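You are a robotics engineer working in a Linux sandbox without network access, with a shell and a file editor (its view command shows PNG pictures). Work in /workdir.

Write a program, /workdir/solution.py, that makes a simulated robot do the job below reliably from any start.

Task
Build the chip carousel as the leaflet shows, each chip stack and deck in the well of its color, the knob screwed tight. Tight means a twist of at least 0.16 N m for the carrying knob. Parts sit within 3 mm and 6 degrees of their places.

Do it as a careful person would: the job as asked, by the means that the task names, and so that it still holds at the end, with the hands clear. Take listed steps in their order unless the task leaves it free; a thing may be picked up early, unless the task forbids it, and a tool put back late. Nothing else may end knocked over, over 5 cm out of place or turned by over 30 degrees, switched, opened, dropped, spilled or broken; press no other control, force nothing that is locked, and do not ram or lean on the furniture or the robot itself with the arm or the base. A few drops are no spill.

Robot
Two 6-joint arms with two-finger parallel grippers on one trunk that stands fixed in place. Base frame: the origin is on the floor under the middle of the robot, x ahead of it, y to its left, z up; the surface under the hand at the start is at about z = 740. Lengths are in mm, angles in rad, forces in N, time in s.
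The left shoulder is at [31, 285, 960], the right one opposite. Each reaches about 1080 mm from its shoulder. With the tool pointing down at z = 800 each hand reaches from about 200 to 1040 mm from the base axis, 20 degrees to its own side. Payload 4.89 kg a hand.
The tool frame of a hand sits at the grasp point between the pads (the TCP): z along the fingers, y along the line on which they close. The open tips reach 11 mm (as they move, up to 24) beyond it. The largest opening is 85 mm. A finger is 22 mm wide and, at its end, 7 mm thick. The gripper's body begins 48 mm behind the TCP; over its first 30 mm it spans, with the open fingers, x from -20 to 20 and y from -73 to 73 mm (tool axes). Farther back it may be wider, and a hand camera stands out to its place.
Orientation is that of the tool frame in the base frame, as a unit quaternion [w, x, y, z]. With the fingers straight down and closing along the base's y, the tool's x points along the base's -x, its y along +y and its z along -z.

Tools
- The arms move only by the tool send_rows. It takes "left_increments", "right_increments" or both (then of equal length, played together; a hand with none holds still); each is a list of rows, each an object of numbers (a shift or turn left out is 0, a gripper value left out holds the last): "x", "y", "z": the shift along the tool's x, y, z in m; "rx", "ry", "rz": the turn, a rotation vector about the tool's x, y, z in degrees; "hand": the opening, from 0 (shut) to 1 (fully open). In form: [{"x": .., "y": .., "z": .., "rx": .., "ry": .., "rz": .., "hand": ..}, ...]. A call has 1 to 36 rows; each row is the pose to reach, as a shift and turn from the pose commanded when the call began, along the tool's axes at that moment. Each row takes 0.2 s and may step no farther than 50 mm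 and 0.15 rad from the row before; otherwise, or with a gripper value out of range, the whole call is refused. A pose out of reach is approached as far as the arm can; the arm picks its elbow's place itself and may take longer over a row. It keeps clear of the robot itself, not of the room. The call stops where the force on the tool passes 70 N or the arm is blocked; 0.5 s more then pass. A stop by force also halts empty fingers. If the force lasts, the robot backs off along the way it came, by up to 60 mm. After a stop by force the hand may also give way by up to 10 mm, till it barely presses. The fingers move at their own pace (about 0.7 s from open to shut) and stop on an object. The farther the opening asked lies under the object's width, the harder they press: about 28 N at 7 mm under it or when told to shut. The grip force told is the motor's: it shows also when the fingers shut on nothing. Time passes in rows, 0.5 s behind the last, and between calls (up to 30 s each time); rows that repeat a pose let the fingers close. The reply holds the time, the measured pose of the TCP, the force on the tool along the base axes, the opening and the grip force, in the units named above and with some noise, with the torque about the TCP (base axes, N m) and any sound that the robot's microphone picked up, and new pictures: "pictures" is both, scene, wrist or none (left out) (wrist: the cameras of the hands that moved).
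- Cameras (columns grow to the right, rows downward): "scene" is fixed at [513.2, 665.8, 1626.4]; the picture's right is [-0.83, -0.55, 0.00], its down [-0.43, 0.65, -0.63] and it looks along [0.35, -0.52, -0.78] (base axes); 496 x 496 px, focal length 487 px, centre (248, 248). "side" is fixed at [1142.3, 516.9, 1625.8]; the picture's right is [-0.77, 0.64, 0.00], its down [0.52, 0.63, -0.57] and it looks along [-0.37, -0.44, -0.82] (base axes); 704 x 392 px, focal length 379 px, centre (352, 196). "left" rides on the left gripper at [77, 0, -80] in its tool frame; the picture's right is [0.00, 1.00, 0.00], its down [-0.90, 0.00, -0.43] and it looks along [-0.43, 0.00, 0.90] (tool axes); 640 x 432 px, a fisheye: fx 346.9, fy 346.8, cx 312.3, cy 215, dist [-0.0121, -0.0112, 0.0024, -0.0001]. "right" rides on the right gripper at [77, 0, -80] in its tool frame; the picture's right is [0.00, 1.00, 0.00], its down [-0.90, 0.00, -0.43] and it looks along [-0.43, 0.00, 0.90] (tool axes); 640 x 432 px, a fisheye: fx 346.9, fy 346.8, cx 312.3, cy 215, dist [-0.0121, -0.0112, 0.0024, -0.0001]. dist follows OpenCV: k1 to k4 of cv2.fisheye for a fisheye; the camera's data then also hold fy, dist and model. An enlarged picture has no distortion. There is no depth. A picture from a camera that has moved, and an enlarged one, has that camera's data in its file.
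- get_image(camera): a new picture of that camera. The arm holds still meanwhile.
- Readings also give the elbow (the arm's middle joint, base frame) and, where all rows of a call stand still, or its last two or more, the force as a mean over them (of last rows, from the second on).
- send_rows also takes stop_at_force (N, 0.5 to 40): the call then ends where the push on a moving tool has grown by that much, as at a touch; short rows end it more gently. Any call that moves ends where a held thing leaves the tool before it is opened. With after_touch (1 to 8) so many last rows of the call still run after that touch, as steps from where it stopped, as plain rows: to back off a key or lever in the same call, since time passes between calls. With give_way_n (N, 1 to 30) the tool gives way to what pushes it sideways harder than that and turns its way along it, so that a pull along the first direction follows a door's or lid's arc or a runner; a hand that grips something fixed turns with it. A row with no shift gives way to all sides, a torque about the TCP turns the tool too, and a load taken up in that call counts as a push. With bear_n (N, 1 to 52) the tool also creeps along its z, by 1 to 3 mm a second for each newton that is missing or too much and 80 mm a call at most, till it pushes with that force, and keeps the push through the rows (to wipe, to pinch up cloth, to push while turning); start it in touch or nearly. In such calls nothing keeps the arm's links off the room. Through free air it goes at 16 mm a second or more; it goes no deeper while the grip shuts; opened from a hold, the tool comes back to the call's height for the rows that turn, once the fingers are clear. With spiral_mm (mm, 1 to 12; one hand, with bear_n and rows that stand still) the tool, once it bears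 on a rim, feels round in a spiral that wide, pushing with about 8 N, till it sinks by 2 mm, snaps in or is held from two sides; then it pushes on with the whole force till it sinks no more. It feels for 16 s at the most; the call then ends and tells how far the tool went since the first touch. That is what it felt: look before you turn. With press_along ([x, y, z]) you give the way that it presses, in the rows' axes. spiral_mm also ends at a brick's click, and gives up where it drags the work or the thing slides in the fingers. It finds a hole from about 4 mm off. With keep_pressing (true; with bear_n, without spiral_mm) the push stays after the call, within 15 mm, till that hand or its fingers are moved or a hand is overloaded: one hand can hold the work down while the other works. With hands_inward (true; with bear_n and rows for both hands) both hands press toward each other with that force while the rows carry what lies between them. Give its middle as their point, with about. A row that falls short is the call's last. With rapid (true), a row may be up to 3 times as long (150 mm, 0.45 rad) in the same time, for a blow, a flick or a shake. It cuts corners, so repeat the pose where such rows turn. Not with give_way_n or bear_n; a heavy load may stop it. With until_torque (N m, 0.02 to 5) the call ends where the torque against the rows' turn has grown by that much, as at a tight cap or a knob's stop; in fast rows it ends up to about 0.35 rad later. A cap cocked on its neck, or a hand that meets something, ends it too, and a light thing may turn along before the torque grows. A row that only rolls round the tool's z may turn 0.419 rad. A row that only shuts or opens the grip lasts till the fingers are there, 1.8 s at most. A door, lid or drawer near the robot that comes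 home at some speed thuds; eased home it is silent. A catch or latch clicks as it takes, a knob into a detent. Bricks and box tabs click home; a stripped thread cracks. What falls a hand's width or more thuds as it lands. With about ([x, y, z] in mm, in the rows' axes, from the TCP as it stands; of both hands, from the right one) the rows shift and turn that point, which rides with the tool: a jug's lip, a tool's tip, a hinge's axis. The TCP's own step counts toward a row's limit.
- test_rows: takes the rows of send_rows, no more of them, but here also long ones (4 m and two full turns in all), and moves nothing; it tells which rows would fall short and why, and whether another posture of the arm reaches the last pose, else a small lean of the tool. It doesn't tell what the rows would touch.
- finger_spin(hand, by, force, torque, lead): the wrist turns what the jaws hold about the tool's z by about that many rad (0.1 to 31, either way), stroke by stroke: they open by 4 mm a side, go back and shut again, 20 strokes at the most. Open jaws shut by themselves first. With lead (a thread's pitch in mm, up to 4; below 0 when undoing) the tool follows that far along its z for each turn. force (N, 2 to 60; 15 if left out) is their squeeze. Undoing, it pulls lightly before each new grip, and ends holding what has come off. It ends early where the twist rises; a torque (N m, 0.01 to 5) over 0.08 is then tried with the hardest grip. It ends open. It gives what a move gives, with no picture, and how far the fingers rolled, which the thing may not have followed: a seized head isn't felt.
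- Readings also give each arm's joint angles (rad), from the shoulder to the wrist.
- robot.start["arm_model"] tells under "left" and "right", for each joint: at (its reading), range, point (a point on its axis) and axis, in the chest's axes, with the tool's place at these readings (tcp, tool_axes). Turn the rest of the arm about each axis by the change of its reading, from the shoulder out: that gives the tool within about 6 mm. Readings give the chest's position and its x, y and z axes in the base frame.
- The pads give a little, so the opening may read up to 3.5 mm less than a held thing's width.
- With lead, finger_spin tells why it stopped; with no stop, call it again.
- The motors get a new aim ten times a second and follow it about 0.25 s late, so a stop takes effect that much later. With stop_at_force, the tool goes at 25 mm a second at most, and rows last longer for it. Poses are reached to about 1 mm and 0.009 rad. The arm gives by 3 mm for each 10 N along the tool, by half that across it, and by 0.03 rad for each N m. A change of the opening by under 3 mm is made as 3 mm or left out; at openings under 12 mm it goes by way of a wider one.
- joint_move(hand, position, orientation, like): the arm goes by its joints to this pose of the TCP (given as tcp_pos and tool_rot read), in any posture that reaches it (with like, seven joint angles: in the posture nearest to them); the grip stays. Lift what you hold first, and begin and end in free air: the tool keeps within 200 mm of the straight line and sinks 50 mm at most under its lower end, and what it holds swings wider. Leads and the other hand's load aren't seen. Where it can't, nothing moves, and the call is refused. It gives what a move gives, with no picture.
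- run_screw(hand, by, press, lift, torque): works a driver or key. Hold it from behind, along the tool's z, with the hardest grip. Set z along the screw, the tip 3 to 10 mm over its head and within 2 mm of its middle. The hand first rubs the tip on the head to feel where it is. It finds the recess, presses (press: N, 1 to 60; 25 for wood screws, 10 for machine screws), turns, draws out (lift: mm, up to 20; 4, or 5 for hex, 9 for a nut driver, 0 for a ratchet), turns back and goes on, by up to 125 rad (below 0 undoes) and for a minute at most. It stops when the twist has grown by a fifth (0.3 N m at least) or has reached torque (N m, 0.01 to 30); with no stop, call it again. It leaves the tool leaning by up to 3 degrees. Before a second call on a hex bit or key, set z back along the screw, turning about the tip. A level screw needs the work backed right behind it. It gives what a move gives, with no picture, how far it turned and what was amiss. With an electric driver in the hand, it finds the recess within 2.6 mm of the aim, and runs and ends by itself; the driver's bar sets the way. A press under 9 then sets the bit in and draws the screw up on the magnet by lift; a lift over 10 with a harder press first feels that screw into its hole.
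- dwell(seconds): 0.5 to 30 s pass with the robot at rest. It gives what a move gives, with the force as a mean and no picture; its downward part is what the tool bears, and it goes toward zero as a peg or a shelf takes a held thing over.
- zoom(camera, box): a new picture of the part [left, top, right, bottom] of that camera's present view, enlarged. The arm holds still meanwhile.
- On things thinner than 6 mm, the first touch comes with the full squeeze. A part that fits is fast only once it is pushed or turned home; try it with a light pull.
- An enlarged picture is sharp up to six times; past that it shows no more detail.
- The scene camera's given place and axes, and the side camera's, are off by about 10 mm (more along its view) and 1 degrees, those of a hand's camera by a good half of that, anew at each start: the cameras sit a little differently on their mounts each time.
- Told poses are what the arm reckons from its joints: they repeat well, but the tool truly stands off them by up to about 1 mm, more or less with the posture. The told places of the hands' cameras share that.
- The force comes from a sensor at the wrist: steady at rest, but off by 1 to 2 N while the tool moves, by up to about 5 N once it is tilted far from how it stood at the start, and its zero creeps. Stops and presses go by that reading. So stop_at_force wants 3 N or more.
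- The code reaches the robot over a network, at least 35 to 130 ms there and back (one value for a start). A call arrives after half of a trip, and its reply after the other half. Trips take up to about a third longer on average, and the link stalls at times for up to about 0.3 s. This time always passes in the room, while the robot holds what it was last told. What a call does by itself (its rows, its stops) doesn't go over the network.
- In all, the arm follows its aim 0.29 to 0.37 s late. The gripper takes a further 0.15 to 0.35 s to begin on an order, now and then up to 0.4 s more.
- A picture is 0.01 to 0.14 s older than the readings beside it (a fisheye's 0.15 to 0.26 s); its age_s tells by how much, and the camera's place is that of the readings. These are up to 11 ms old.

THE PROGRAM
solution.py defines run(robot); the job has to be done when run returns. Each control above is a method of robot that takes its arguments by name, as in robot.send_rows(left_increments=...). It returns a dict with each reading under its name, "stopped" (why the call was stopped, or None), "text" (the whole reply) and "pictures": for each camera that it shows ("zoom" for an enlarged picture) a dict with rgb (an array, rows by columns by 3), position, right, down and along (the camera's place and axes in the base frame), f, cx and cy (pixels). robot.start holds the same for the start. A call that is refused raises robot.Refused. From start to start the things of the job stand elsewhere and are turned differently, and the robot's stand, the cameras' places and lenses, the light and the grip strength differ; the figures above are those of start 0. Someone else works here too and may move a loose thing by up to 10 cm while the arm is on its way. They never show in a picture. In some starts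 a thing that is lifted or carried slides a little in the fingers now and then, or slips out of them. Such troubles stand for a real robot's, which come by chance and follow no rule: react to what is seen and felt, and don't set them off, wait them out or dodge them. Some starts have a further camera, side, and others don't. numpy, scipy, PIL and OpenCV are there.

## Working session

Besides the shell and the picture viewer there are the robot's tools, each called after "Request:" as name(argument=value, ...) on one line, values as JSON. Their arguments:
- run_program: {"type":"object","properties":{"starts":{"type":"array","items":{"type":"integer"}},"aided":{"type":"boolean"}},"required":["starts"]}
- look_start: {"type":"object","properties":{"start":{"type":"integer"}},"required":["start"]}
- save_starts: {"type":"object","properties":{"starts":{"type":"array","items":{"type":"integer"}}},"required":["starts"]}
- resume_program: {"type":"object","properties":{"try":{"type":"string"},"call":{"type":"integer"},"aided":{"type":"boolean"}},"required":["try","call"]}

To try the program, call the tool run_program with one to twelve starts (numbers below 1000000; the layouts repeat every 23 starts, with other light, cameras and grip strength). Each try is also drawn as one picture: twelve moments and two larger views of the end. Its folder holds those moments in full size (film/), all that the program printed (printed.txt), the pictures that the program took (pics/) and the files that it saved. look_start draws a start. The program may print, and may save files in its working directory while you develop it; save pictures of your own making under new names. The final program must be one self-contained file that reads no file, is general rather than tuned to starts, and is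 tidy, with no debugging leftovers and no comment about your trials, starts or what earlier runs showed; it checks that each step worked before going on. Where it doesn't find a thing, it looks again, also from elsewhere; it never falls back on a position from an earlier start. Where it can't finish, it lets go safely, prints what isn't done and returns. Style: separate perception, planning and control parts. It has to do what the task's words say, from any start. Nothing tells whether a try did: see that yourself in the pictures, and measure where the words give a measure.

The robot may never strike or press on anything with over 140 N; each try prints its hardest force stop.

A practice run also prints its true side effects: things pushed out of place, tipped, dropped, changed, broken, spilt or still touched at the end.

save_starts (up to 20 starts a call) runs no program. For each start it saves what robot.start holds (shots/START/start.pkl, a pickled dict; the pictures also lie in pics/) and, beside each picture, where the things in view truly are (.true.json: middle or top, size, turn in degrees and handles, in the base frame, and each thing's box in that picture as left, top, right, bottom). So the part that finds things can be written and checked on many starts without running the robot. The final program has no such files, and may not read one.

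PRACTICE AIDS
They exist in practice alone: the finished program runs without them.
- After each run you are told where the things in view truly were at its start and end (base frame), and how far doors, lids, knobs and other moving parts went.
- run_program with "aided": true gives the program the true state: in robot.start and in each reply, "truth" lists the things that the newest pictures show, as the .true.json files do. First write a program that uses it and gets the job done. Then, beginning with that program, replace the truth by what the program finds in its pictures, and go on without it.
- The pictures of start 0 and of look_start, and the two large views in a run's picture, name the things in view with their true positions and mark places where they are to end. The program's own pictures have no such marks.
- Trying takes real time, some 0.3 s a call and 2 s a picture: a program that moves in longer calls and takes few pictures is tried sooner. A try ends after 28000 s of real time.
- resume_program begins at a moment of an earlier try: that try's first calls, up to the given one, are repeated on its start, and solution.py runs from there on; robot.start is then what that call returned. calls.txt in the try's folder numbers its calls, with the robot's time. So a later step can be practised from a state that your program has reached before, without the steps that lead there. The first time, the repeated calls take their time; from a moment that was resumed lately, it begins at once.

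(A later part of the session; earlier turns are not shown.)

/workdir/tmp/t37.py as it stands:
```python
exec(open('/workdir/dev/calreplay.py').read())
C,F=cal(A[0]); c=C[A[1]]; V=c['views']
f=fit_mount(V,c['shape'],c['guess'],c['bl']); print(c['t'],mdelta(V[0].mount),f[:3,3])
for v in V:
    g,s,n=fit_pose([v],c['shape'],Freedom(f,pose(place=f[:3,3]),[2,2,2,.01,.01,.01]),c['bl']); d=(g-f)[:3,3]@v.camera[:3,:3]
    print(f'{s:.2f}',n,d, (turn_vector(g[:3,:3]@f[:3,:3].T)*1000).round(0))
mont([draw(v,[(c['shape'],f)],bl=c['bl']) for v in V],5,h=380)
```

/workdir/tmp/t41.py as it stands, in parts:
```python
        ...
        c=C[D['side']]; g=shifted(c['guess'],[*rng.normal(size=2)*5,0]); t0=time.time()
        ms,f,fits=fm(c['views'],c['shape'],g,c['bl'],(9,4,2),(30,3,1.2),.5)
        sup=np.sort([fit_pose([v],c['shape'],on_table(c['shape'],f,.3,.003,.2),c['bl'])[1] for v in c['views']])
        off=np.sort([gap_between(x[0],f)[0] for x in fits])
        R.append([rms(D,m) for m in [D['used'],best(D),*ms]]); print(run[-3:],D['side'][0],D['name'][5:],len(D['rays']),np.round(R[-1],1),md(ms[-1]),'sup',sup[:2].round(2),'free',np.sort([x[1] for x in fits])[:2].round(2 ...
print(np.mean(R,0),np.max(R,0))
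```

```bash
cd /workdir; sed -i 's/ms,f,fits=/ms,f,FT=/; s/for x in fits\])$/for x in FT])/; s/for x in fits\])\[:2\]/for x in FT])[:2]/' tmp/t41.py; python3 tmp/t41.py 0 > tmp/o1 & python3 tmp/t41.py 1 > tmp/o2; wait; cat tmp/o1 tmp/o2; python3 tmp/t37.py 020_start120 left | head -1
```

```text
120 r stack 8 [1.1 0.6 1.  1.  1. ] [ 5.2 -2.9 -4.1 -5.3 -2.4  2. ] sup [0.87 0.88] free [0.87 0.88] off [1.9 2.3] 3
120 l stack 98 [ 0.6  0.6 18.8  4.4  6.9] [-10.4  11.1  10.   57.3  23.4 -11.9] sup [0.14 0.14] free [0.12 0.15] off [4.3 4.6] 4
122 r stack 34 [0.9 0.5 0.9 0.9 0.9] [-3.1 -0.4 -0.2 -2.5  0.2 -0.4] sup [0.89 0.89] free [0.88 0.89] off [1.9 2.5] 3
122 l drum 77 [0.6 0.6 0.6 0.6 0.6] [ 3.  -0.6  8.   5.6 -1.4 -1.8] sup [0.72 0.74] free [0.72 0.74] off [0.5 0.5] 7
124 r stack 21 [0.8 0.6 0.7 0.7 0.7] [ 3.  -1.7  6.3 -8.2 -6.6 -3.8] sup [0.8 0.8] free [0.86 0.86] off [2. 2.] 3
124 l drum 77 [0.9 0.5 0.9 0.9 0.9] [-3.3  4.1 -0.2  0.7 -1.8  4.3] sup [0.76 0.76] free [0.76 0.77] off [0.6 0.9] 7
126 r stack 8 [1.3 0.8 1.4 1.3 1.3] [ 0.5 -6.8 -8.6  5.4 -2.7 -1.1] sup [0.78 0.83] free [0.78 0.82] off [2.1 2.2] 2
126 l stack 96 [1.5 1.  1.7 1.6 1.6] [ 5.3  5.1  1.   6.4 -0.2  0.3] sup [0.72 0.8 ] free [0.81 0.83] off [2.2 2.5] 3
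128 r stack 23 [0.6 0.5 0.6 0.6 0.6] [-8.4 -0.  -6.2  1.8  2.9 -4.4] sup [0.86 0.87] free [0.87 0.87] off [2.3 2.3] 2
128 l drum 78 [0.6 0.5 0.5 0.5 0.6] [ 3.8 -3.  -9.2  7.6 -9.7 -6.9] sup [0.78 0.78] free [0.77 0.78] off [0.8 1. ] 4
130 r stack 25 [0.6 0.5 0.6 0.6 0.6] [-4.5  7.  -8.7 -1.4 -0.8 -9.8] sup [0.87 0.88] free [0.87 0.88] off [1.7 1.8] 3
130 l stack 94 [0.5 0.5 4.2 3.3 2. ] [-0.5 -0.8  1.8  0.6 -5.7  0.4] sup [0.14 0.15] free [0.24 0.26] off [6.7 8.1] 2
[0.83 0.59 2.68 1.37 1.48] [ 1.54  0.95 18.85  4.36  6.88]
121 r stack 5 [0.7 0.2 0.6 0.7 0.7] [ 1.8 -6.  -6.2 -3.   3.4 -1.9] sup [0.89 0.89] free [0.89 0.89] off [2.1 2.1] 3
121 l drum 99 [0.6 0.5 0.6 0.6 0.6] [-6.3 -3.7  5.2  3.   7.   4.1] sup [0.74 0.76] free [0.74 0.77] off [0.4 0.6] 8
123 r stack 18 [0.5 0.4 0.5 0.5 0.5] [-3.4 -2.1  6.2  5.2  4.5  1.8] sup [0.75 0.86] free [0.78 0.86] off [1.8 2.1] 3
123 l drum 83 [0.6 0.5 0.6 0.6 0.6] [ 2.2  6.1 -4.4 -4.2  4.1  9.5] sup [0.75 0.75] free [0.75 0.76] off [0.8 0.8] 6
125 r stack 8 [1.8 0.5 1.5 1.5 1.5] [-2.8 -1.2 -5.6 -2.8 -4.1 10.1] sup [0.69 0.74] free [0.9  0.91] off [2.1 2.2] 3
125 l stack 98 [2.9 0.7 3.6 3.5 3.5] [ 5.8 -8.6  6.1  3.4  2.2  6.8] sup [0.85 0.86] free [0.87 0.88] off [2.7 2.8] 3
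127 r stack 4 [0.5 0.2 0.3 0.4 0.4] [ -0.3   1.4  -1.1 -10.  -18.3   7.7] sup [0.89 0.89] free [0.88 0.89] off [1.7 1.7] 3
127 l stack 95 [0.8 0.5 0.7 0.8 0.8] [  3.5  -0.7 -12.1   1.5  -1.4   8.4] sup [0.91 0.92] free [0.91 0.92] off [1.7 1.8] 2
129 r stack 16 [0.6 0.4 0.6 0.6 0.6] [ 3.9  6.8 -9.  -4.3 -7.5 -3.4] sup [0.76 0.78] free [0.77 0.78] off [1.6 2.2] 3
129 l drum 102 [1.2 0.7 1.1 1.2 1.2] [  0.8  -0.3  10.3  14.3 -16.  -10.6] sup [0.68 0.72] free [0.67 0.72] off [0.6 0.7] 8
131 r stack 4 [1.2 0.2 1.  1.  1. ] [-1.4  3.4 -1.5 -3.   7.5 11.8] sup [0.88 0.89] free [0.88 0.89] off [2.  2.3] 2
131 l drum 96 [1.1 0.5 1.1 1.1 1.1] [-4.5  3.9 -0.7 -2.7  7.4  3.2] sup [0.7  0.73] free [0.74 0.75] off [0.8 1.1] 3
[1.04 0.45 1.01 1.03 1.03] [2.89 0.72 3.57 3.47 3.46]
{'name': 'chip stack', 'centre': [608.0, 251.0, 760.0], 'size': [39.0, 39.0, 83.0], 'yaw': -131.0, 'tilt': 90, 'foot_top_z': [740.0, 779.0]} [ -1.25 -13.26  -0.76 -52.82   2.96  22.9 ] [605.26 237.88 768.83]
```

```bash
cd /workdir; wc -l src/*; cat dev/build.sh; cat src/c1_fit.py
```

```text
   155 src/a_geometry.py
   362 src/b_shapes.py
   217 src/c1_fit.py
   240 src/c2_find.py
    64 src/d1_kinematics.py
   378 src/d2_plan.py
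   135 src/e_control.py
   416 src/f_job.py
  1967 total
#!/bin/bash
cd /workdir; cat src/*.py > solution.py; [ "$1" = final ] || cat dev/trace.py >> solution.py
[ "$1" = inject ] && { cat dev/inject.py >> solution.py; echo "_SEED = ${2:-0}" >> solution.py; }
python3 -m py_compile solution.py && wc -l solution.py


# ======================================================================================================
# Perception
# ======================================================================================================

class Mount:
    """Where a hand's camera truly sits in the tool frame."""

    def __init__(self):
        self.frame = CAMERA_MOUNT


class View:
    """A hand camera's picture together with the tool's pose and the fingers' opening at that time."""

    def __init__(self, picture, tcp, opening, mount):
        axes = np.array([picture["right"], picture["down"], picture["along"]]).T
        self.tool = pose(Rotation.from_matrix(axes @ CAMERA_MOUNT[:3, :3].T).as_matrix(), tcp)
        self.mount, self.opening, self.rgb = mount, opening, picture["rgb"]
        self.focus = np.array([picture["f"], picture.get("fy", picture["f"])])
        self.centre = np.array([picture["cx"], picture["cy"]]) - 0.5
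        self.bend = picture["dist"] if picture.get("model") == "fisheye" else None
        self.size = np.array(self.rgb.shape[1::-1])
        self.tone = cv2.GaussianBlur(np.sqrt(self.rgb.astype(np.float32)), (0, 0), 0.9)
        self.fingers = [solid.moved(self.tool) for solid in finger_solids(opening)]

    @property
    def camera(self):
        return self.tool @ self.mount.frame

    @property
    def eye(self):
        return self.camera[:3, 3]

    def pixels_of(self, local):
        """Pixels of points given in the camera's frame."""
        if self.bend is None:
            scale = 1 / np.maximum(local[..., 2], 1e-3)
        else:
            off = np.hypot(local[..., 0], local[..., 1]) + 1e-9
            angle = np.arctan2(off, local[..., 2])
            scale = angle * np.polyval([*self.bend[::-1], 1.0], angle ** 2) / off
        return self.centre + self.focus * local[..., :2] * scale[..., None]

    def project(self, points):
        camera = self.camera
        return self.pixels_of((points - camera[:3, 3]) @ camera[:3, :3])

    def shows(self, points, blockers=(), border=3.0):
        """Whether the points lie in the picture with neither the fingers nor the blockers in the way."""
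        pixels, eye = self.project(points), self.eye
        seen = ((pixels > border) & (pixels < self.size - 1 - border)).all(axis=-1)
        near = points + 2.0 * unit(eye - points)
        for solid in [*self.fingers, *blockers]:
            seen &= ~solid.hides(eye, near, 0.7)
        return seen


def sample(image, pixels):
    """The image's values at the pixels, interpolated."""
    flat = pixels.reshape(-1, 2).astype(np.float32)
    padded = np.resize(flat, (len(flat) // 512 + 1, 512, 2))
    values = cv2.remap(image, padded, None, cv2.INTER_LINEAR, borderMode=cv2.BORDER_REPLICATE)
    return values.reshape(-1, *image.shape[2:])[:len(flat)].reshape(pixels.shape[:-1] + image.shape[2:])


def nudge(change):
    """The pose change of a shift and a rotation vector (or of many)."""
    return pose(turn(change[..., 3:]), change[..., :3])


class EdgeScan:
    """Brightness and colour steps in one view, along short lines across the edges of a posed shape."""

    STEP = 0.5

    def __init__(self, view, shape, frame, reach, blockers=()):
        eye = carry(inverse(frame), [view.eye])[0]
        table = shape.edges_seen_from(eye)
        table = table[view.shows(carry(frame, table[:, 0]), blockers)]
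        self.lengths = np.linalg.norm(np.cross(table[:, 1], unit(eye - table[:, 0])), axis=1)  # as foreshortened
        self.view, self.points = view, table[:, 0]
        world = carry(frame, self.points)
        self.pixels = view.project(world)
        along, across = (view.project(world + 0.3 * unit(table[:, i]) @ frame[:3, :3].T) - self.pixels for i in (1, 2))
        along = unit(along)
        self.normal = along[:, ::-1] * [-1, 1]
        self.normal *= np.where(dot(self.normal, across) < 0, -1, 1)[:, None]
        self.mm = np.linalg.norm(world - view.eye, axis=1) / view.focus[0]
        if not len(table):
            self.offsets, self.strength, self.peaks = np.zeros(3), np.zeros((0, 3)), np.zeros((0, 3))
            return
        count = int((reach / np.median(self.mm) + 2) / self.STEP)
        offsets = np.arange(-count - 1, count + 2) * self.STEP
        lines = self.pixels[:, None] + offsets[:, None] * self.normal[:, None]
        tone = sum(sample(view.tone, lines + k * along[:, None]) for k in (-2.4, -0.8, 0.8, 2.4)) / 4
        steps, contrast = tone[:, :-2] - tone[:, 2:], table[:, 3]
        self.strength = np.where(contrast.any(axis=1)[:, None], np.maximum(dot(steps, contrast[:, None]), 0),
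                                 np.linalg.norm(steps, axis=-1)).astype(np.float32)
        self.offsets = offsets[1:-1]
        is_peak = self.strength >= cv2.dilate(self.strength, np.ones((1, 5), np.uint8))
        is_peak[:, [0, -1]] = False
        self.peaks = is_peak * self.strength ** 2 / (self.strength ** 2 + 0.25 ** 2)

    def motion(self, frames, mount=None):
        """How far the edges move across themselves, in pixels, if the shape has other poses."""
        camera = self.view.camera if mount is None else self.view.tool @ mount
        return dot(self.view.pixels_of(carry(inverse(camera) @ frames, self.points)) - self.pixels, self.normal)

    def votes(self, motions, blur):
        """For each row of motions, the sum of edge evidence within about blur (mm) of the moved edges."""
        if not len(self.points):
            return np.zeros(len(motions))
        width = blur / np.median(self.mm) / self.STEP + 1
        near = np.zeros_like(self.peaks)
        for k in range(-int(2 * width), int(2 * width) + 1):
            near = np.maximum(near, np.roll(self.peaks, k, axis=1) * math.exp(-0.5 * (k / width) ** 2))
        near -= near.mean(axis=1, keepdims=True)
        index = np.clip(np.rint((motions - self.offsets[0]) / self.STEP), 0, len(self.offsets) - 1).astype(int)
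        return near[np.arange(len(near)), index].sum(axis=-1)

    def match(self, window):
        """Take for each line the clearest step near the expected place: its offset (pixels) and its weight."""
        rows = np.arange(len(self.points))
        nearness = np.exp(-0.5 * (self.offsets * self.mm[:, None] / (window + 0.7 * self.mm[:, None])) ** 2)
        best = np.clip((self.peaks * self.strength ** 0.25 * nearness).argmax(axis=1), 1, len(self.offsets) - 2)
        before, at, after = (self.strength[rows, best + k] for k in (-1, 0, 1))
        self.found = self.offsets[best] + self.STEP * np.clip(0.5 * (before - after) / (before - 2 * at + after - 1e-9), -1, 1)
        self.weight = self.peaks[rows, best]
        return self


class Freedom:
    """How a pose is expected to differ from a guess: spreads of the shift and the turn about given axes."""

    def __init__(self, guess, axes, spread):
        self.guess, self.axes, self.spread = guess, axes, np.asarray(spread, float)

    def frames(self, amounts):
        """The poses that lie so many spreads from the guess."""
        return self.axes @ nudge(amounts * self.spread) @ inverse(self.axes) @ self.guess


def on_table(shape, guess, shift, twist=0.08, height=0.4):
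    """The freedom of a part that rests on a level surface; one with a dome may lean unless it stands upright."""
    twist *= not (shape.is_round and abs(guess[2, 2]) > 0.9)
    lean = 0.08 * (len(shape.domes) and guess[2, 2] < 0.9)
    guess = shifted(guess, (TABLE_Z - shape.bottom(guess)) * UP)
    return Freedom(guess, pose(place=carry(guess, [shape.middle])[0]), [shift, shift, height, lean, lean, twist])


def levelled(shape, frame):
    """The pose turned about the part's middle till its z is plumb or level."""
    axis, middle = frame[:3, 2], pose(place=carry(frame, [shape.middle])[0])
    return middle @ pose(aligned(axis, axis * (UP if abs(axis[2]) > 0.7 else 1 - UP))) @ inverse(middle) @ frame


def in_hand(tool, guess, shift):
    """The freedom of a part between the pads: it may have slid along them and swung about the closing axis."""
    return Freedom(guess, tool, [shift, 0.7, shift, 0.003 * shift, 0.02 * shift, 0.008 * shift])


def adjust(scans, freedom, amounts, tolerance, mount=None):
    """Robust least squares of matched edges over a part's pose and, if a freedom is given, a camera's mount."""
    def errors(x):
        mounts = None if mount is None else mount.frames(x[..., 6:])
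        return np.concatenate([(s.motion(freedom.frames(x[..., :6]), mounts) - s.found) * s.mm for s in scans], axis=-1)

    trust = np.concatenate([s.weight / (0.1 + 0.3 * s.mm) ** 2 * min(1.0, 40 / max(len(s.mm), 1)) for s in scans])
    probes = np.vstack([np.zeros(len(amounts)), 0.01 * np.eye(len(amounts))])
    for _ in range(4):
        values = errors(amounts + probes)
        slopes = (values[1:] - values[0]) / 0.01
        weighted = slopes * trust / (1 + (values[0] / tolerance) ** 2) ** 2
        amounts = amounts - np.linalg.solve(weighted @ slopes.T + np.eye(len(amounts)), weighted @ values[0] + amounts)
    return amounts


def fit_pose(views, shape, freedom, blockers=()):
    """The pose that lays the shape's edges on those in the views, the share of its edges that is borne out,
    and the number of edge points in sight."""
    amounts, draws = np.zeros(6), np.random.default_rng(0).normal(size=(2500, 6))
    draws[0] = 0
    extent = np.linalg.norm(freedom.spread * [1, 1, 1, shape.radius, shape.radius, shape.radius]) / 1.5

    def scan(reach):
        return [EdgeScan(v, shape, freedom.frames(amounts), reach, blockers) for v in views]

    for scale in [s for s in (1.0, 0.3, 0.1) if s * extent > 0.6]:
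        scans, votes = scan(2.5 * scale * extent + 1), 0
        for s in scans:
            slopes = s.motion(freedom.frames(amounts + 0.01 * np.eye(6))) / 0.01
            votes = votes + s.votes(scale * draws @ slopes, 0.15 * scale * extent + 0.1)
        amounts = amounts + scale * draws[np.argmax(votes)]
    for window in (1.2, 0.7, 0.4):
        scans = [s.match(window) for s in scan(2.5 * window)]
        amounts = adjust(scans, freedom, amounts, window)
    frame = freedom.frames(amounts)
    close = np.concatenate([s.weight * (np.abs(s.motion(frame) - s.found) < 0.7 + 0.35 / s.mm) for s in scans])
    lengths = np.concatenate([s.lengths for s in scans])
    return frame, close @ lengths / max(lengths.sum(), 1), len(close)


def fit_mount(views, shape, guess, blockers=()):
    """Set the mount of the views' camera from pictures of one part taken from all round; returns the part's pose."""
    mount = views[0].mount
    scans = [EdgeScan(v, shape, fit_pose([v], shape, on_table(shape, guess, 6, height=4), blockers)[0], 2, blockers)
             .match(0.6) for v in views]
    seat = Freedom(CAMERA_MOUNT, CAMERA_MOUNT, [6, 6, 6, 0.012, 0.012, 0.012])
    freedom, amounts = on_table(shape, guess, 10, height=1.0), np.zeros(12)
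    for window in (30, 3, 1.0, 0.6, 0.4):
        amounts = adjust(scans, freedom, amounts, window, seat)
        mount.frame = seat.frames(amounts[6:])
        if window < 3:
            scans = [EdgeScan(v, shape, freedom.frames(amounts[:6]), 2, blockers).match(window) for v in views]
    return freedom.frames(amounts[:6])
```

```bash
cd /workdir; cat src/c2_find.py
```

```text
# A tone is a range of brightness, redness and blueness, each as a log ratio to the table round about.
TONES = {
    "red": ((-0.8, 0.14, -0.08), (1.0, 2.0, 0.4)),
    "blue": ((-0.7, -0.6, 0.19), (1.0, -0.05, 1.0)),
    "green": ((-0.9, -1.0, -0.35), (0.5, -0.09, 0.08)),
    "yellow": ((-0.5, -0.06, -1.5), (1.0, 0.12, -0.12)),
    "white": ((-0.3, -0.1, 0.07), (1.0, 0.04, 0.22)),
    "black": ((-3.0, -0.08, -0.05), (-0.28, 0.08, 0.2)),
    "gold": ((-0.7, 0.09, -1.5), (0.6, 0.35, -0.3)),
    "brown": ((-3.0, 0.12, -0.5), (-0.35, 0.7, 0.05)),
    "light": ((0.12, -0.06, -0.03), (1.0, 0.04, 0.1)),
    "paper": ((0.0, -0.06, -0.06), (1.0, 0.06, 0.08)),
    "plain": ((-0.3, -0.05, -0.05), (0.15, 0.05, 0.05)),
    "dark": ((-3.0, -2.0, -2.0), (-0.4, 2.0, 2.0)),
}
# The way in which each well's colour differs from the drum's wood, in redness and blueness.
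WELL_HUES = {"white": (-0.4, 0.3), "red": (1.0, 0.1), "blue": (-0.4, 1.0), "green": (-1.0, -0.2),
             "yellow": (0.0, -1.0), "black": (0.0, 0.0)}
WORK_AREA = np.array([[330.0, -600.0], [1200.0, 780.0]])


def tints(view):
    """Brightness, redness and blueness of each pixel, against the bare table near it."""
    def split(log):
        return np.stack([log.max(axis=-1), log[..., 0] - log[..., 1], log[..., 2] - log[..., 1]], axis=-1)

    rgb = cv2.GaussianBlur(view.rgb.astype(np.float32), (0, 0), 0.8)
    spots = grid(np.arange(450, 1000, 12.0), np.arange(-450, 650, 12.0), [TABLE_Z])
    spots = spots[view.shows(spots)]
    shown = sample(rgb, view.project(spots)) if len(spots) > 50 else rgb[::8, ::8].reshape(-1, 3)
    log = np.log(rgb / np.percentile(shown, 60, axis=0).astype(np.float32) + 0.08) - math.log(1.08)
    log = np.where(rgb > 247, log.max(axis=-1, keepdims=True), log)  # a clipped channel is brighter than it reads
    small, table = cv2.resize(log, None, fx=0.125, fy=0.125, interpolation=cv2.INTER_AREA), 0.0
    for limit, width in ((0.45, 8), (0.2, 5), (0.12, 4)):
        bare = (np.abs(split(small - table)) < [limit, 0.05, 0.06]).all(axis=-1).astype(np.float32)
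        table = (cv2.GaussianBlur(small * bare[..., None], (0, 0), width)
                 / (cv2.GaussianBlur(bare, (0, 0), width)[..., None] + 1e-3))
    return split(log - cv2.resize(np.maximum(table, -0.25), tuple(view.size)))


class ToneMap:
    """Where a view shows each tone, and which of its pixels count: not the fingers', nor those of masked solids."""

    def __init__(self, view, masked=()):
        self.view, values = view, tints(view)
        self.shows = {name: cv2.GaussianBlur(cv2.inRange(values, *span).astype(np.float32) / 255, (0, 0), 1.3)
                      for name, span in TONES.items()}
        self.shows.update(redness=values[..., 1], blueness=values[..., 2])
        self.counts = np.pad(np.ones(view.size[::-1] - 4, np.uint8), 2)
        self.mask([*view.fingers, *masked])

    def mask(self, solids):
        for solid in solids:
            local = carry(inverse(self.view.camera), solid.skin(max(solid.half) / 3))
            if (local[:, 2] > 5).any():
                outline = cv2.convexHull(np.rint(self.view.pixels_of(local[local[:, 2] > 5])).astype(np.int32))
                cv2.fillConvexPoly(self.counts, outline, 0)

    def lookup(self, points):
        """The points' pixels as flat indices, and how much each counts."""
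        u, v = np.moveaxis(np.clip(self.view.project(points) + 0.5, 0, self.view.size - 1).astype(np.int32), -1, 0)
        way = (self.view.eye - points).astype(np.float32)
        return v * int(self.view.size[0]) + u, self.counts[v, u] * np.minimum(350.0 ** 2 / dot(way, way), 1.5)


def tone_share(maps, tone, points):
    """How much the views, taken together, show a tone at each point."""
    seen = [(m.shows[tone], *m.lookup(points)) for m in maps]
    return sum(image.take(at) * weight for image, at, weight in seen) / (sum(s[2] for s in seen) + 0.1)


class Overhead:
    """The views' tones laid onto level planes, so that a part can be tried at all spots of an area at once."""

    def __init__(self, maps, part, area):
        self.maps, self.part, self.cell = maps, part, float(np.clip(part.shape.radius / 8, 4, 8))
        self.margin = int(max(np.linalg.norm(p.points, axis=1).max() for p in part.shape.patches) / self.cell) + 2
        self.counts = ((area[1] - area[0]) / self.cell).astype(int) + 1
        axes = [low + self.cell * np.arange(-self.margin, n + self.margin) for low, n in zip(area[0], self.counts)]
        self.plane = grid(*axes, [TABLE_Z]).reshape(len(axes[0]), -1, 3)
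        self.spots = self.window(self.plane, 0, 0).reshape(-1, 3)
        self.ways = [unit(m.view.eye - self.plane - 30 * UP).astype(np.float32) for m in maps]
        self.levels, self.layers = {}, {}

    def window(self, layer, x, y):
        return layer[self.margin + x:, self.margin + y:][:self.counts[0], :self.counts[1]]

    def layer(self, tone, z, normal):
        """Weighted hits of a tone, and the weights, for a surface with that normal all over a level plane."""
        if z not in self.levels:
            self.levels[z] = [m.lookup(self.plane + z * self.cell * UP) for m in self.maps]
        if (tone, z, normal) not in self.layers:
            hits = weights = 0
            for tones, way, (at, weight) in zip(self.maps, self.ways, self.levels[z]):
                if any(normal):
                    weight = weight * np.clip(way @ (3 * unit(np.float32(normal))) - 0.5, 0, 1)
                hits, weights = hits + weight * tones.shows[tone].take(at), weights + weight
            self.layers[tone, z, normal] = np.stack([hits, weights], axis=-1)
        return self.layers[tone, z, normal]

    def likeness(self, attitude):
        """From 0 to 1 at each spot: how well the views agree with the part's patches, the part so posed there."""
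        logs = []
        for patch in self.part.shape.patches:
            cells = np.rint(carry(attitude, patch.points) / self.cell).astype(int)
            normals = np.rint(1.2 * patch.normals @ attitude[:3, :3].T).astype(int)
            sums = sum(self.window(self.layer(self.part.tone_of(patch), z, tuple(normal)), x, y)
                       for (x, y, z), normal in zip(cells, normals) if normal[2] >= 0) / len(cells)
            hits = sums[..., 0] if patch.wanted else sums[..., 1] - sums[..., 0]
            logs.append(np.log(np.maximum(hits, 0) / (sums[..., 1] + 0.03) + 0.01))
        return np.exp(np.mean(logs, axis=0)).ravel()


def turned_rests(shape, coarseness=1):
    """The resting attitudes, each turned to all the headings that look different."""
    step = coarseness * math.radians(np.clip(900 / shape.radius, 5, 15))
    return [pose(yawed(yaw)) @ rest for rest in shape.rests for yaw in
            ([0.0] if shape.is_round and abs(rest[2, 2]) > 0.99 else np.arange(0, shape.period, step))]


def search(maps, part, attitudes, solids, area=WORK_AREA):
    """The likeliest poses of a part in an area, best first, each with its likeness; none lies in the solids."""
    overhead, shape, found = Overhead(maps, part, area), part.shape, []
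    core = np.vstack([shape.middle, (shape.middle + 3 * shape.skin[::len(shape.skin) // 12]) / 4])
    scores = np.array([overhead.likeness(attitude) for attitude in attitudes])
    axes = np.array(attitudes)[:, :3, 2]
    for _ in range(150):
        attitude, spot = np.unravel_index(scores.argmax(), scores.shape)
        frame, score = shifted(attitudes[attitude], overhead.spots[spot]), scores[attitude, spot]
        if len(found) == 4 or score < 0.3:
            break
        is_free = all(solid.distance(carry(frame, core)).min() > -2 for solid in solids)
        found += [(frame, score)] * is_free
        near = np.linalg.norm(overhead.spots - overhead.spots[spot], axis=1) < (25 if is_free else 10)
        scores[np.ix_(axes @ axes[attitude] > 0.8, near)] = 0
    return found


def turned_by_colour(maps, frame):
    """The drum's pose, turned so that its wells' colours lie where the views show them."""
    frames = frame @ pose(yawed(np.radians(np.arange(0, 360, 3))))
    scores = 0
    for colour, at in WELLS.items():
        points = carry(frames, np.vstack([ring(8) * r + [*at, z] for r, z in ((6, 20), (14, 30))]))
        hues = [tone_share(maps, hue, points).mean(axis=1) for hue in ("redness", "blueness")]
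        scores += np.dot(WELL_HUES[colour], hues)
    return frames[scores.argmax()]


def label_lead(view, frame):
    """Above 0 where a stack's label reads upright in its frame: of the two lines, the upper is the longer."""
    eye = carry(inverse(frame), [view.eye])[0]
    around = ring(240, math.atan2(eye[1], eye[0]) - np.pi / 3)[:80] * 19.95
    points = carry(frame, np.vstack([around + z * UP for z in (2, 3, 4, 5, 6, -2, -3, -4, -5, -6, 11, -11)]))
    if not view.shows(points).all():
        return 0.0
    tone = sample(view.tone, view.project(points)).sum(axis=-1).reshape(12, 80)
    ink = np.maximum(0.97 - tone[:10] / tone[10:].min(axis=0), 0).reshape(2, 5, 80).mean(axis=1)
    upper, lower = sum(np.roll(ink, k, axis=1) for k in range(22)).min(axis=1) / (22 * ink.mean() + 1e-6)
    return upper - lower


def identify(maps, part, solids, area=WORK_AREA):
    """The part's pose in an area where both its tones and its edges bear it out, or None."""
    shape, best, best_merit = part.shape, None, 0.0
    found = search(maps, part, turned_rests(shape), solids, area)
    for frame, score in [f for f in found if f[1] > max(0.55, 0.8 * found[0][1])]:
        for seat in [at for member, at in getattr(shape, "members", [(shape, pose())]) if member is DRUM]:
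            frame = turned_by_colour(maps, frame @ seat) @ inverse(seat)
        points = carry(frame, shape.skin[::len(shape.skin) // 20])
        views = sorted((m.view for m in maps),
                       key=lambda v: -v.shows(points, solids).mean() / np.linalg.norm(v.eye - points[0]))[:2]
        frame, support, count = fit_pose(views, shape, on_table(shape, frame, 4, min(0.12, 8 / shape.radius)), solids)
        merit = score * support * (1.15 if frame[2, 2] > 0.9 and shape is KNOB else 1.0)
        if support > 0.25 and count > 20 and merit > best_merit:
            best, best_merit = frame, merit
    return best


def identify_all(views, scene):
    """Set the poses of all parts anew from what the views show; the plainest come first and explain the rest."""
    maps, order = [ToneMap(view) for view in views], [DRUM, scene.carousel.shape, LEAFLET, COVER, DECK, STACK, RACE, KNOB]
    for part in scene.parts:
        part.frame = None
    for part in sorted(scene.parts, key=lambda part: order.index(part.shape)):
        part.frame = identify(maps, part, scene.solids(part))
        for tones in maps if part is scene.leaflet else ():
            tones.mask(part.solids)
    scene.fence_in()


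def best_fit(fits):
    """Of fits in the order of their likelihood, the first, unless a later one is clearly better borne out."""
    best = fits[0]
    for fit in fits[1:]:
        if fit[2] > 0.6 * fits[0][2] and fit[1] > best[1] + 0.06:
            best = fit
    return best


def fit_resting(view, shape, guess, shift, blockers, any_attitude=False):
    """Fit a part on the table to a close-up: near the guess, else farther off, else lying another way."""
    def fit(frame, shift):
        freedom = on_table(shape, frame, shift, min(0.025, 1.5 / shape.radius) * shift)
        frame, support, count = fit_pose([view], shape, freedom, blockers)
        return levelled(shape, frame), support, count

    middle = carry(guess, [shape.middle])[0]
    rests = turned_rests(shape, 2) if any_attitude and len(shape.rests) > 1 else []
    others = [guess] + [shifted(rest, middle - carry(rest, [shape.middle])[0]) for rest in rests]
    return best_fit([fit(guess, shift)] + [fit(fit(frame, 9.0)[0], 1.5) for frame in others])


def fit_held(view, shape, hold):
    """Fit a part between the fingers to a close-up: as it was held, else after a slide."""
    def fit(frame, shift):
        return fit_pose([view], shape, in_hand(view.tool, frame, shift))

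    guess = view.tool @ hold
    slides = [fit(shifted(guess, -drop * UP), shift)[0] for drop, shift in ((4, 2.5), (8, 2.5), (4, 5.0), (4, 12.0))]
    return best_fit([fit(guess, 1.5)] + [fit(frame, 1.0) for frame in slides])


def fit_seated(view, shape, guess, blockers):
    """Fit a part that should sit at a place on the carousel, which may have been dragged a little."""
    def fit(frame, shift):
        spread = [shift, shift, 1.0, 0.02, 0.02, 0.04 * (shape is DRUM)]
        return fit_pose([view], shape, Freedom(frame, pose(place=carry(frame, [shape.middle])[0]), spread), blockers)

    return best_fit([fit(guess, 1.5), fit(fit(guess, 4.0)[0], 1.0)])


def is_gone(view, part, blockers):
    """Whether a picture shows well the place of a part, but not the part."""
    way = view.eye - part.middle
    if np.linalg.norm(way) > 400 or unit(way)[2] < 0.45 or view.shows(part.outline, blockers).mean() < 0.8:
        return False
    return fit_pose([view], part.shape, on_table(part.shape, part.frame, 3.0), blockers)[1] < 0.3
```

```bash
cd /workdir; cat src/f_job.py
```

```text
# ======================================================================================================
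# The job
# ======================================================================================================

class Job:
    """Looks, plans and acts, part after part, and checks each step before it takes the next."""

    ATTEMPTS = 10
    MOST_SLIDE = 12.0  # how far a part may have slid in the fingers unseen
    TIGHT, PITCH = 0.25, 1.25  # the knob's torque in N m, and its thread's pitch

    def __init__(self, robot):
        readings = dict(robot.start)
        self.hands = {side: Hand(robot, side, readings) for side in SIDES}
        self.scene, self.active = Scene(), self.hands["right"]
        self.planner = self.taken_from = None

    # ---------------------------------------------------------------------------------------- travelling

    def reach(self, hand, opening=None):
        """The room for a hand and its load, with the other arm where it stands."""
        other = self.hands["left" if hand.side == "right" else "right"]
        solids = self.scene.obstacles(hand.part) + arm_solids(other.arm, other.tool)
        if opening:
            return Reach(hand.arm, solids, opening)
        if hand.part:
            return Reach(hand.arm, solids, hand.opening, carry(hand.hold, hand.part.shape.skin[::3]))
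        return Reach(hand.arm, solids, hand.opening)

    def go(self, hand, goal):
        if gap_between(hand.tool, goal)[0] > 1:
            path = self.reach(hand).route(hand.tool, goal)
            if path is None:
                raise Trouble(f"the {hand.side} arm has no clear way")
            hand.move(path)

    def use(self, hand):
        """Park the other arm."""
        for other in self.hands.values():
            if other is not hand and gap_between(other.tool, PARKED[other.side])[0] > 15:
                self.go(other, PARKED[other.side])
        self.active = hand

    def go_look(self, points, about, avoid=()):
        """Bring a camera to where it shows the points, which belong to the part about; returns its hand."""
        target, options = points.mean(axis=0), []
        for hand in [self.active] if self.active.part else self.hands.values():
            riding = finger_solids(hand.opening)
            if hand.part:
                riding += [solid.moved(hand.hold) for solid in hand.part.shape.solids]
                tools = sidelong_poses(hand.tool, target)
                costs = np.linalg.norm(tools[:, :3, 3] - target, axis=1) / 250
            else:
                tools, distance, lean = camera_poses(target, [250, 320, 400, 500], [0.15, 0.4, 0.65, 0.9],
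                                                     np.arange(-np.pi, np.pi, 0.35))
                costs = distance / 250 + (lean - 0.4) ** 2 + 0.8 * (hand is not self.active)
            reach = self.reach(hand) if hand is self.active else Reach(hand.arm, self.scene.obstacles(), hand.opening)
            found = viewpoint(reach, hand.tool, tools, costs, points, self.scene.solids(about, hand.part), riding, avoid)
            options += [(*found, hand)] if found else []
        if not options:
            raise Trouble("there is no place from which to see it")
        tool, _, hand = min(options, key=lambda option: option[1])
        self.use(hand)
        self.go(hand, tool)
        return hand

    # ---------------------------------------------------------------------------------------- looking

    def tour(self, hand, tools):
        """Go to each of the poses to which there is a clear way."""
        self.use(hand)
        for tool in tools:
            with contextlib.suppress(Trouble):
                self.go(hand, tool)
                yield tool

    def survey(self, hand, turns):
        return [hand.picture() for _ in self.tour(hand, survey_poses(hand.side, turns))]

    def calibrate(self, hand, views):
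        """Find out how a hand's camera sits, by circling a part that its survey shows; returns whether it did."""
        identify_all(views, self.scene)
        handy = hand.arm.base + [560, -150 * SIDES[hand.side], -200]
        targets = [part for part in self.scene.loose if part.frame is not None and part.shape in (DRUM, STACK)]
        for part in sorted(targets, key=lambda p: np.linalg.norm(p.middle - handy) - 150 * (p.shape is DRUM))[:3]:
            blockers, points = self.scene.solids(part), part.middle + 1.25 * (part.outline - part.middle)
            close_ups = [hand.close_up(points) for _ in self.tour(hand, orbit(self.reach(hand), part.middle))]
            if len(close_ups) > 4:
                frame = fit_mount(close_ups, part.shape, part.frame, blockers)
                supports = [fit_pose([view], part.shape, on_table(part.shape, frame, 0.3, 0.003, 0.2), blockers)[1]
                            for view in close_ups]
                if np.sort(supports)[1] > 0.5:
                    return True
                hand.mount.frame = CAMERA_MOUNT
        return False

    def take_stock(self):
        """Calibrate the cameras and find every part."""
        views = []
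        for hand in (self.hands["right"], self.hands["left"]):
            for turns in range(3):
                own = self.survey(hand, turns)
                if self.calibrate(hand, own):
                    break
            views += own
        identify_all(views, self.scene)
        self.find_missing()
        centres = np.float32([part.middle[:2] for part in [self.scene.carousel, *self.scene.loose] if part.frame is not None])
        self.planner = Planner([hand.arm for hand in self.hands.values()], cv2.convexHull(centres)[:, 0])

    def find_missing(self, wanted=None):
        """Look for the parts whose places aren't known. One that was sought in vain waits until it is wanted."""
        if self.scene.carousel.frame is None and not self.find(self.scene.carousel):
            raise DeadEnd("the carousel isn't to be seen")
        for part in list(self.scene.loose):
            if part.frame is None and (part is wanted or not part.was_sought):
                part.was_sought = not self.find(part)

    def find(self, part):
        """Look for a part; returns whether it was found. One that was last over the carousel may be in its seat:
        that is looked at first if it was lined up with it, else last."""
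        scene, places = self.scene, [self.find_on_table]
        if part.last_at is not None and part in scene.step and scene.is_over_carousel(part.last_at):
            off_seat = np.linalg.norm((part.last_at - (scene.carousel.frame @ seat_of(part).frame)[:3, 3])[:2])
            places.insert(int(off_seat > 8), self.find_in_seat)
        return any(place(part) for place in places)

    def find_in_seat(self, part):
        carousel, seat = self.scene.carousel, seat_of(part).frame
        hand = self.go_look(carry(carousel.frame @ seat, part.shape.skin[::4]), part)
        self.measure(hand, carousel, 3.0, [solid.moved(carousel.frame @ seat) for solid in part.shape.solids])
        return self.is_seated(hand, part)

    def find_on_table(self, part):
        """Look round where a part was last, from three sides, then twice over the whole table."""
        scene, last_at, maps, tried = self.scene, part.last_at, [], []

        def is_found(maps, area):
            part.frame = identify(maps, part, scene.solids(part), area)
            return part.frame is not None and self.inspect(part)

        for _ in range(3 if last_at is not None else 0):
            around = ring(12) * (150 if part is not scene.carousel and scene.is_over_carousel(last_at) else 90)
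            with contextlib.suppress(Trouble):
                hand = self.go_look(last_at * [1, 1, 0] + around + (TABLE_Z + 20) * UP, part, tried)
                tried.append(hand.tool)
                maps.append(ToneMap(hand.picture(), scene.leaflet.solids + (hand.part.solids if hand.part else [])))
                if is_found(maps, last_at[:2] + [[-190], [190]]):
                    return True
        for turns in () if self.active.part else (1, 2):
            hands = sorted(self.hands.values(), key=lambda hand: hand is not self.active)
            views = [view for hand in hands for view in self.survey(hand, turns)]
            if views and is_found([ToneMap(view, scene.leaflet.solids) for view in views], WORK_AREA):
                return True
        return False

    def inspect(self, part):
        """Measure a part from close by; returns whether it's there. A stack's top is the top of its label."""
        tried = []
        for _ in range(3):
            hand = self.go_look(part.outline, part, tried)
            tried.append(hand.tool)
            view = hand.close_up(part.middle + 1.2 * (part.outline - part.middle))
            frame, support, count = fit_resting(view, part.shape, part.frame, 5.0, self.scene.solids(part), True)
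            if count < 30:
                continue
            if support < 0.5:
                break
            lead = label_lead(view, frame) if part.shape is STACK else 1.0
            part.frame, part.is_inspected = frame @ pose(OVERTURNED if lead < 0 else np.eye(3)), True
            if abs(lead) > 0.1:
                break
        if not part.is_inspected:
            part.lose()
        return part.is_inspected

    def measure(self, hand, part, shift, in_the_way=()):
        """Refine a resting part's pose from where the hand is; returns whether enough of it shows."""
        view = hand.close_up(part.outline)
        frame, support, count = fit_resting(view, part.shape, part.frame, shift, [*self.scene.solids(part), *in_the_way])
        if count >= 30 and support < 0.45:
            part.lose()
            raise Trouble(f"the {part.name} isn't where it was")
        if count >= 30:
            part.frame = frame
        return count >= 30

    def measure_hold(self, hand):
        """Refine how the held part lies between the fingers."""
        view = hand.close_up(hand.part.outline)
        frame, support, count = fit_held(view, hand.part.shape, hand.hold)
        if count > 20 and support > 0.45:
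            hand.hold = inverse(view.tool) @ frame
            hand.part.frame = hand.tool @ hand.hold

    def glance(self, hand, but):
        """Make sure that the other loose parts in view are where they were."""
        view = hand.picture()
        gone = [part for part in self.scene.loose
                if part is not but and part.frame is not None and is_gone(view, part, self.scene.solids(part))]
        for part in gone:
            part.lose()
        if gone:
            raise Trouble(f"the {gone[0].name} isn't where it was")

    # ---------------------------------------------------------------------------------------- handling

    def pick(self, hand, part, transfer):
        """Come down over a part, correcting by what the camera shows, grip it and lift it."""
        part.frame, grasp = transfer.start, inverse(transfer.start) @ transfer.pick
        self.use(hand)
        hand.open_to(open_for(transfer.grip.width))
        self.go(hand, shifted(transfer.pick, transfer.pick_rise * UP))
        self.glance(hand, part)
        self.measure(hand, part, 3.0)
        if gap_between(part.frame, transfer.start)[0] > 8 or gap_between(part.frame, transfer.start)[1] > 0.15:
            raise Trouble("it lies otherwise than planned for")
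        hand.glide(shifted(part.frame @ grasp, transfer.pick_rise * UP))
        if hand.feel_to(shifted(part.frame @ grasp, 2 * UP), 4.0):
            part.is_inspected = False
            raise Trouble("the fingers met something on their way down")
        self.measure(hand, part, 1.5)
        if gap_between(part.frame @ grasp, hand.tool)[0] > 7:
            raise Trouble("it lies otherwise than planned for")
        hand.feel_to(part.frame @ grasp, 2.0)
        hand.grip(part, transfer.grip.width)
        self.taken_from = part.frame
        hand.glide(shifted(hand.tool, transfer.pick_rise * UP), 12.0)

    def aim(self, hand, ends, entry, costs=0.0):
        """Which of the end poses the hand can bring its part to, as it holds it now."""
        choice = placement(self.reach(hand, open_for(hand.width)), hand.part.shape, hand.hold, ends, entry, hand.tool, costs)
        if choice is None:
            raise Trouble("the hand has no room to set it down as it holds it")
        return choice

    def let_go(self, hand, part, clear=0.0):
        """Open the fingers and go straight up, past the part's top and at least as far as would lift it to a height."""
        rise = max(part.shape.top(part.frame) + 55 - hand.tool[2, 3], clear - part.shape.bottom(part.frame), 50)
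        hand.open_to(open_for(hand.width))
        hand.glide(shifted(hand.tool, rise * UP), 12.0)

    def set_down(self, hand, end):
        """Stand or lay the held part on the table. Where it touches early, it may have slid in the fingers."""
        part = hand.part
        self.go(hand, hand.over(end, TABLE_Z + 35))
        self.glance(hand, part)
        for allowance in (2.5, 2.5, self.MOST_SLIDE):
            self.measure_hold(hand)
            self.aim(hand, end[None], TABLE_Z + 20)
            hand.glide(hand.over(end, TABLE_Z + 25))
            if not hand.feel_to(hand.over(end, TABLE_Z + 8), 4.0):
                hand.feel_to(hand.over(end, TABLE_Z - 4), 0.8)
            if part.shape.bottom(part.frame) < TABLE_Z + allowance:
                part.frame, part.is_inspected = end, False
                return self.let_go(hand, part)
            hand.glide(hand.over(end, TABLE_Z + 35), 8.0)
        raise Trouble("something lies in the way on the table")

    def line_up(self, hand, end):
        """Bring the held part to just above the rim of its guide, by sight; returns the pose that it is to take."""
        carousel, seat, hover = self.scene.carousel, seat_of(hand.part), TABLE_Z + SPINDLE_TOP + 25
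        self.go(hand, hand.over(end, hover))
        if not self.measure(hand, carousel, 3.0):
            self.measure(self.go_look(carousel.outline, carousel), carousel, 3.0)
            self.go(hand, hand.over(end, hover))
        self.measure_hold(hand)
        choice = self.aim(hand, seat.ends(carousel.frame), TABLE_Z + SPINDLE_TOP)
        self.go(hand, hand.over(seat.ends(carousel.frame)[choice], hover))
        if hand.feel_to(hand.over(seat.ends(carousel.frame)[choice], TABLE_Z + seat.entry + 12), 5.0):
            raise Trouble("it met something above its seat")
        self.measure(hand, carousel, 1.5)
        self.measure_hold(hand)
        end = seat.ends(carousel.frame)[choice]
        self.aim(hand, end[None], TABLE_Z + seat.entry)
        hand.glide(hand.over(end, TABLE_Z + seat.entry + 8))
        return end

    def lower_home(self, hand, end, entry):
        """Lower the held part past the rim of its guide, feeling round where it catches."""
        part, floor = hand.part, hand.part.shape.bottom(end)
        for allowance in (2.0, 2.0, self.MOST_SLIDE, self.MOST_SLIDE):
            for height, step in ((entry - 8, 1.0), (floor + 6, 4.0), (floor - 4, 0.8)):
                if height < part.shape.bottom(part.frame) and hand.feel_to(hand.over(end, height), step):
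                    break
            if part.shape.bottom(part.frame) > floor + allowance:
                self.measure_hold(hand)
            if part.shape.bottom(part.frame) < floor + allowance:
                return
            hand.feel_for_hole()
            end = shifted(end, (part.frame - end)[:3, 3] * [1, 1, 0])
        raise Trouble(f"it stuck {part.shape.bottom(part.frame) - floor:.0f} mm above its seat")

    def screw(self, hand, end, entry):
        """Set the knob on the thread and turn it till it is tight."""
        if np.linalg.norm(hand.hold[:2, 3]) > 2.5 or tilt_of(hand.tool) > 0.05:
            raise Trouble("it has shifted in the fingers")
        hand.feel_to(hand.over(end, entry - 8), 0.8)
        hand.screw(self.PITCH, self.TIGHT)

    def is_seated(self, hand, part):
        """Look whether a part sits in its place on the carousel, and if so make it a member."""
        carousel, seat = self.scene.carousel, seat_of(part)
        expected = carousel.frame @ seat.frame
        if part.shape is DRUM:
            expected = turned_by_colour([ToneMap(hand.picture())], expected)
        view = hand.close_up(carry(expected, part.shape.skin))
        frame, support, count = fit_seated(view, part.shape, expected, carousel.solids)
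        is_off = (np.abs(frame - expected)[:3, 3] > [10, 10, 3.5]).any() or frame[2, 2] < math.cos(0.09)
        if support < 0.6 or count < 20 or is_off:
            return False
        part.frame = frame
        self.scene.join(part, seat.frame)
        return True

    def set_in(self, hand, end):
        """Set the held part in its place on the carousel, let go, and look that it sits there."""
        part, entry = hand.part, TABLE_Z + seat_of(hand.part).entry
        end = self.line_up(hand, end)
        (self.screw if part.shape is KNOB else self.lower_home)(hand, end, entry)
        part.frame = end
        self.let_go(hand, part, TABLE_Z + SPINDLE_TOP + 25)
        if not self.is_seated(hand, part):
            part.lose()
            raise Trouble("it doesn't sit in its place")

    def back_off(self):
        """After a trouble, go straight up; a part that is still held goes back onto the table as it was taken."""
        hand, rise = self.active, 50.0
        if hand.part and self.scene.is_over_carousel(hand.part.middle):
            rise = max(TABLE_Z + SPINDLE_TOP + 25 - hand.part.shape.bottom(hand.part.frame), 0)
        hand.follow(straight(hand.tool, shifted(hand.tool, rise * UP), 8.0))
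        if hand.part and self.scene.carousel.frame is None:
            self.find(self.scene.carousel)
        if hand.part:
            rest = shifted(self.taken_from, -self.taken_from[:3, 3] * [1, 1, 0] - TABLE_Z * UP)
            solids = self.scene.obstacles(hand.part)
            ends, costs = self.planner.table_ends(hand.part.shape, rest[None], solids, self.taken_from[:3, 3])
            self.set_down(hand, ends[self.aim(hand, ends, TABLE_Z + 20, costs)])

    def choose(self, part):
        """The part to move next on the way to setting one in, with its transfer; that is None if there is no way.
        What lies in the drum's way is moved aside, and so is a part that is too hemmed in to be turned over."""
        planner, scene = self.planner, self.scene
        for other in scene.under_drum() if part.shape is DRUM else ():
            transfer = (other.is_inspected or self.inspect(other)) and planner.aside(other, scene.obstacles(other))
            if transfer:
                return other, transfer
        solids = scene.obstacles(part)
        return part, planner.next_transfer(part, part.frame, scene.carousel.frame, solids) or planner.aside(part, solids)

    def carry_out(self, part, transfer):
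        hand = self.hands[transfer.side]
        try:
            self.pick(hand, part, transfer)
            (self.set_in if transfer.is_final else self.set_down)(hand, transfer.end)
        except Trouble:
            part.setbacks.append(transfer)
            raise

    def install(self, part):
        """Take a part to its seat, by way of the table where the grip has to change; returns whether it's there."""
        is_troubled = False
        for _ in range(self.ATTEMPTS):
            try:
                if is_troubled:
                    self.back_off()
                is_troubled = False
                if part.frame is not None and not part.is_inspected:
                    self.inspect(part)
                self.find_missing(part)
                if part in self.scene.loose and part.frame is not None:
                    mover, transfer = self.choose(part)
                    if transfer is None:
                        break
                    self.carry_out(mover, transfer)
                if part not in self.scene.loose or part.frame is None:
                    break
            except Trouble as trouble:
                print(f"{part.name}: {trouble}")
                is_troubled = True
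        if is_troubled:
            self.back_off()
        return part not in self.scene.loose

    def build(self):
        self.take_stock()
        while self.scene.loose:
            if not any(self.install(part) for part in self.scene.step):
                raise DeadEnd(f"found no way to set in the {self.scene.step[0].name}")

    def withdraw(self):
        """Go up, set down what is still held, if need be on whatever lies below, and take both hands away."""
        hand = self.active
        for _ in range(3):
            with contextlib.suppress(Trouble):
                self.back_off()
            if not hand.part:
                break
        else:
            hand.feel_to(shifted(hand.tool, (TABLE_Z - hand.part.shape.bottom(hand.part.frame)) * UP), 2.0)
            self.let_go(hand, hand.part)
        self.use(None)


def run(robot):
    job = Job(robot)
    for step in (job.build, job.withdraw):
        try:
            step()
        except (Trouble, DeadEnd, robot.Refused) as reason:
            print(f"Stopped: {reason}")
    left = [part.name for part in job.scene.loose]
    print("Not done: " + ", ".join(left) if left else "The carousel is built and its knob is tight.")
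```

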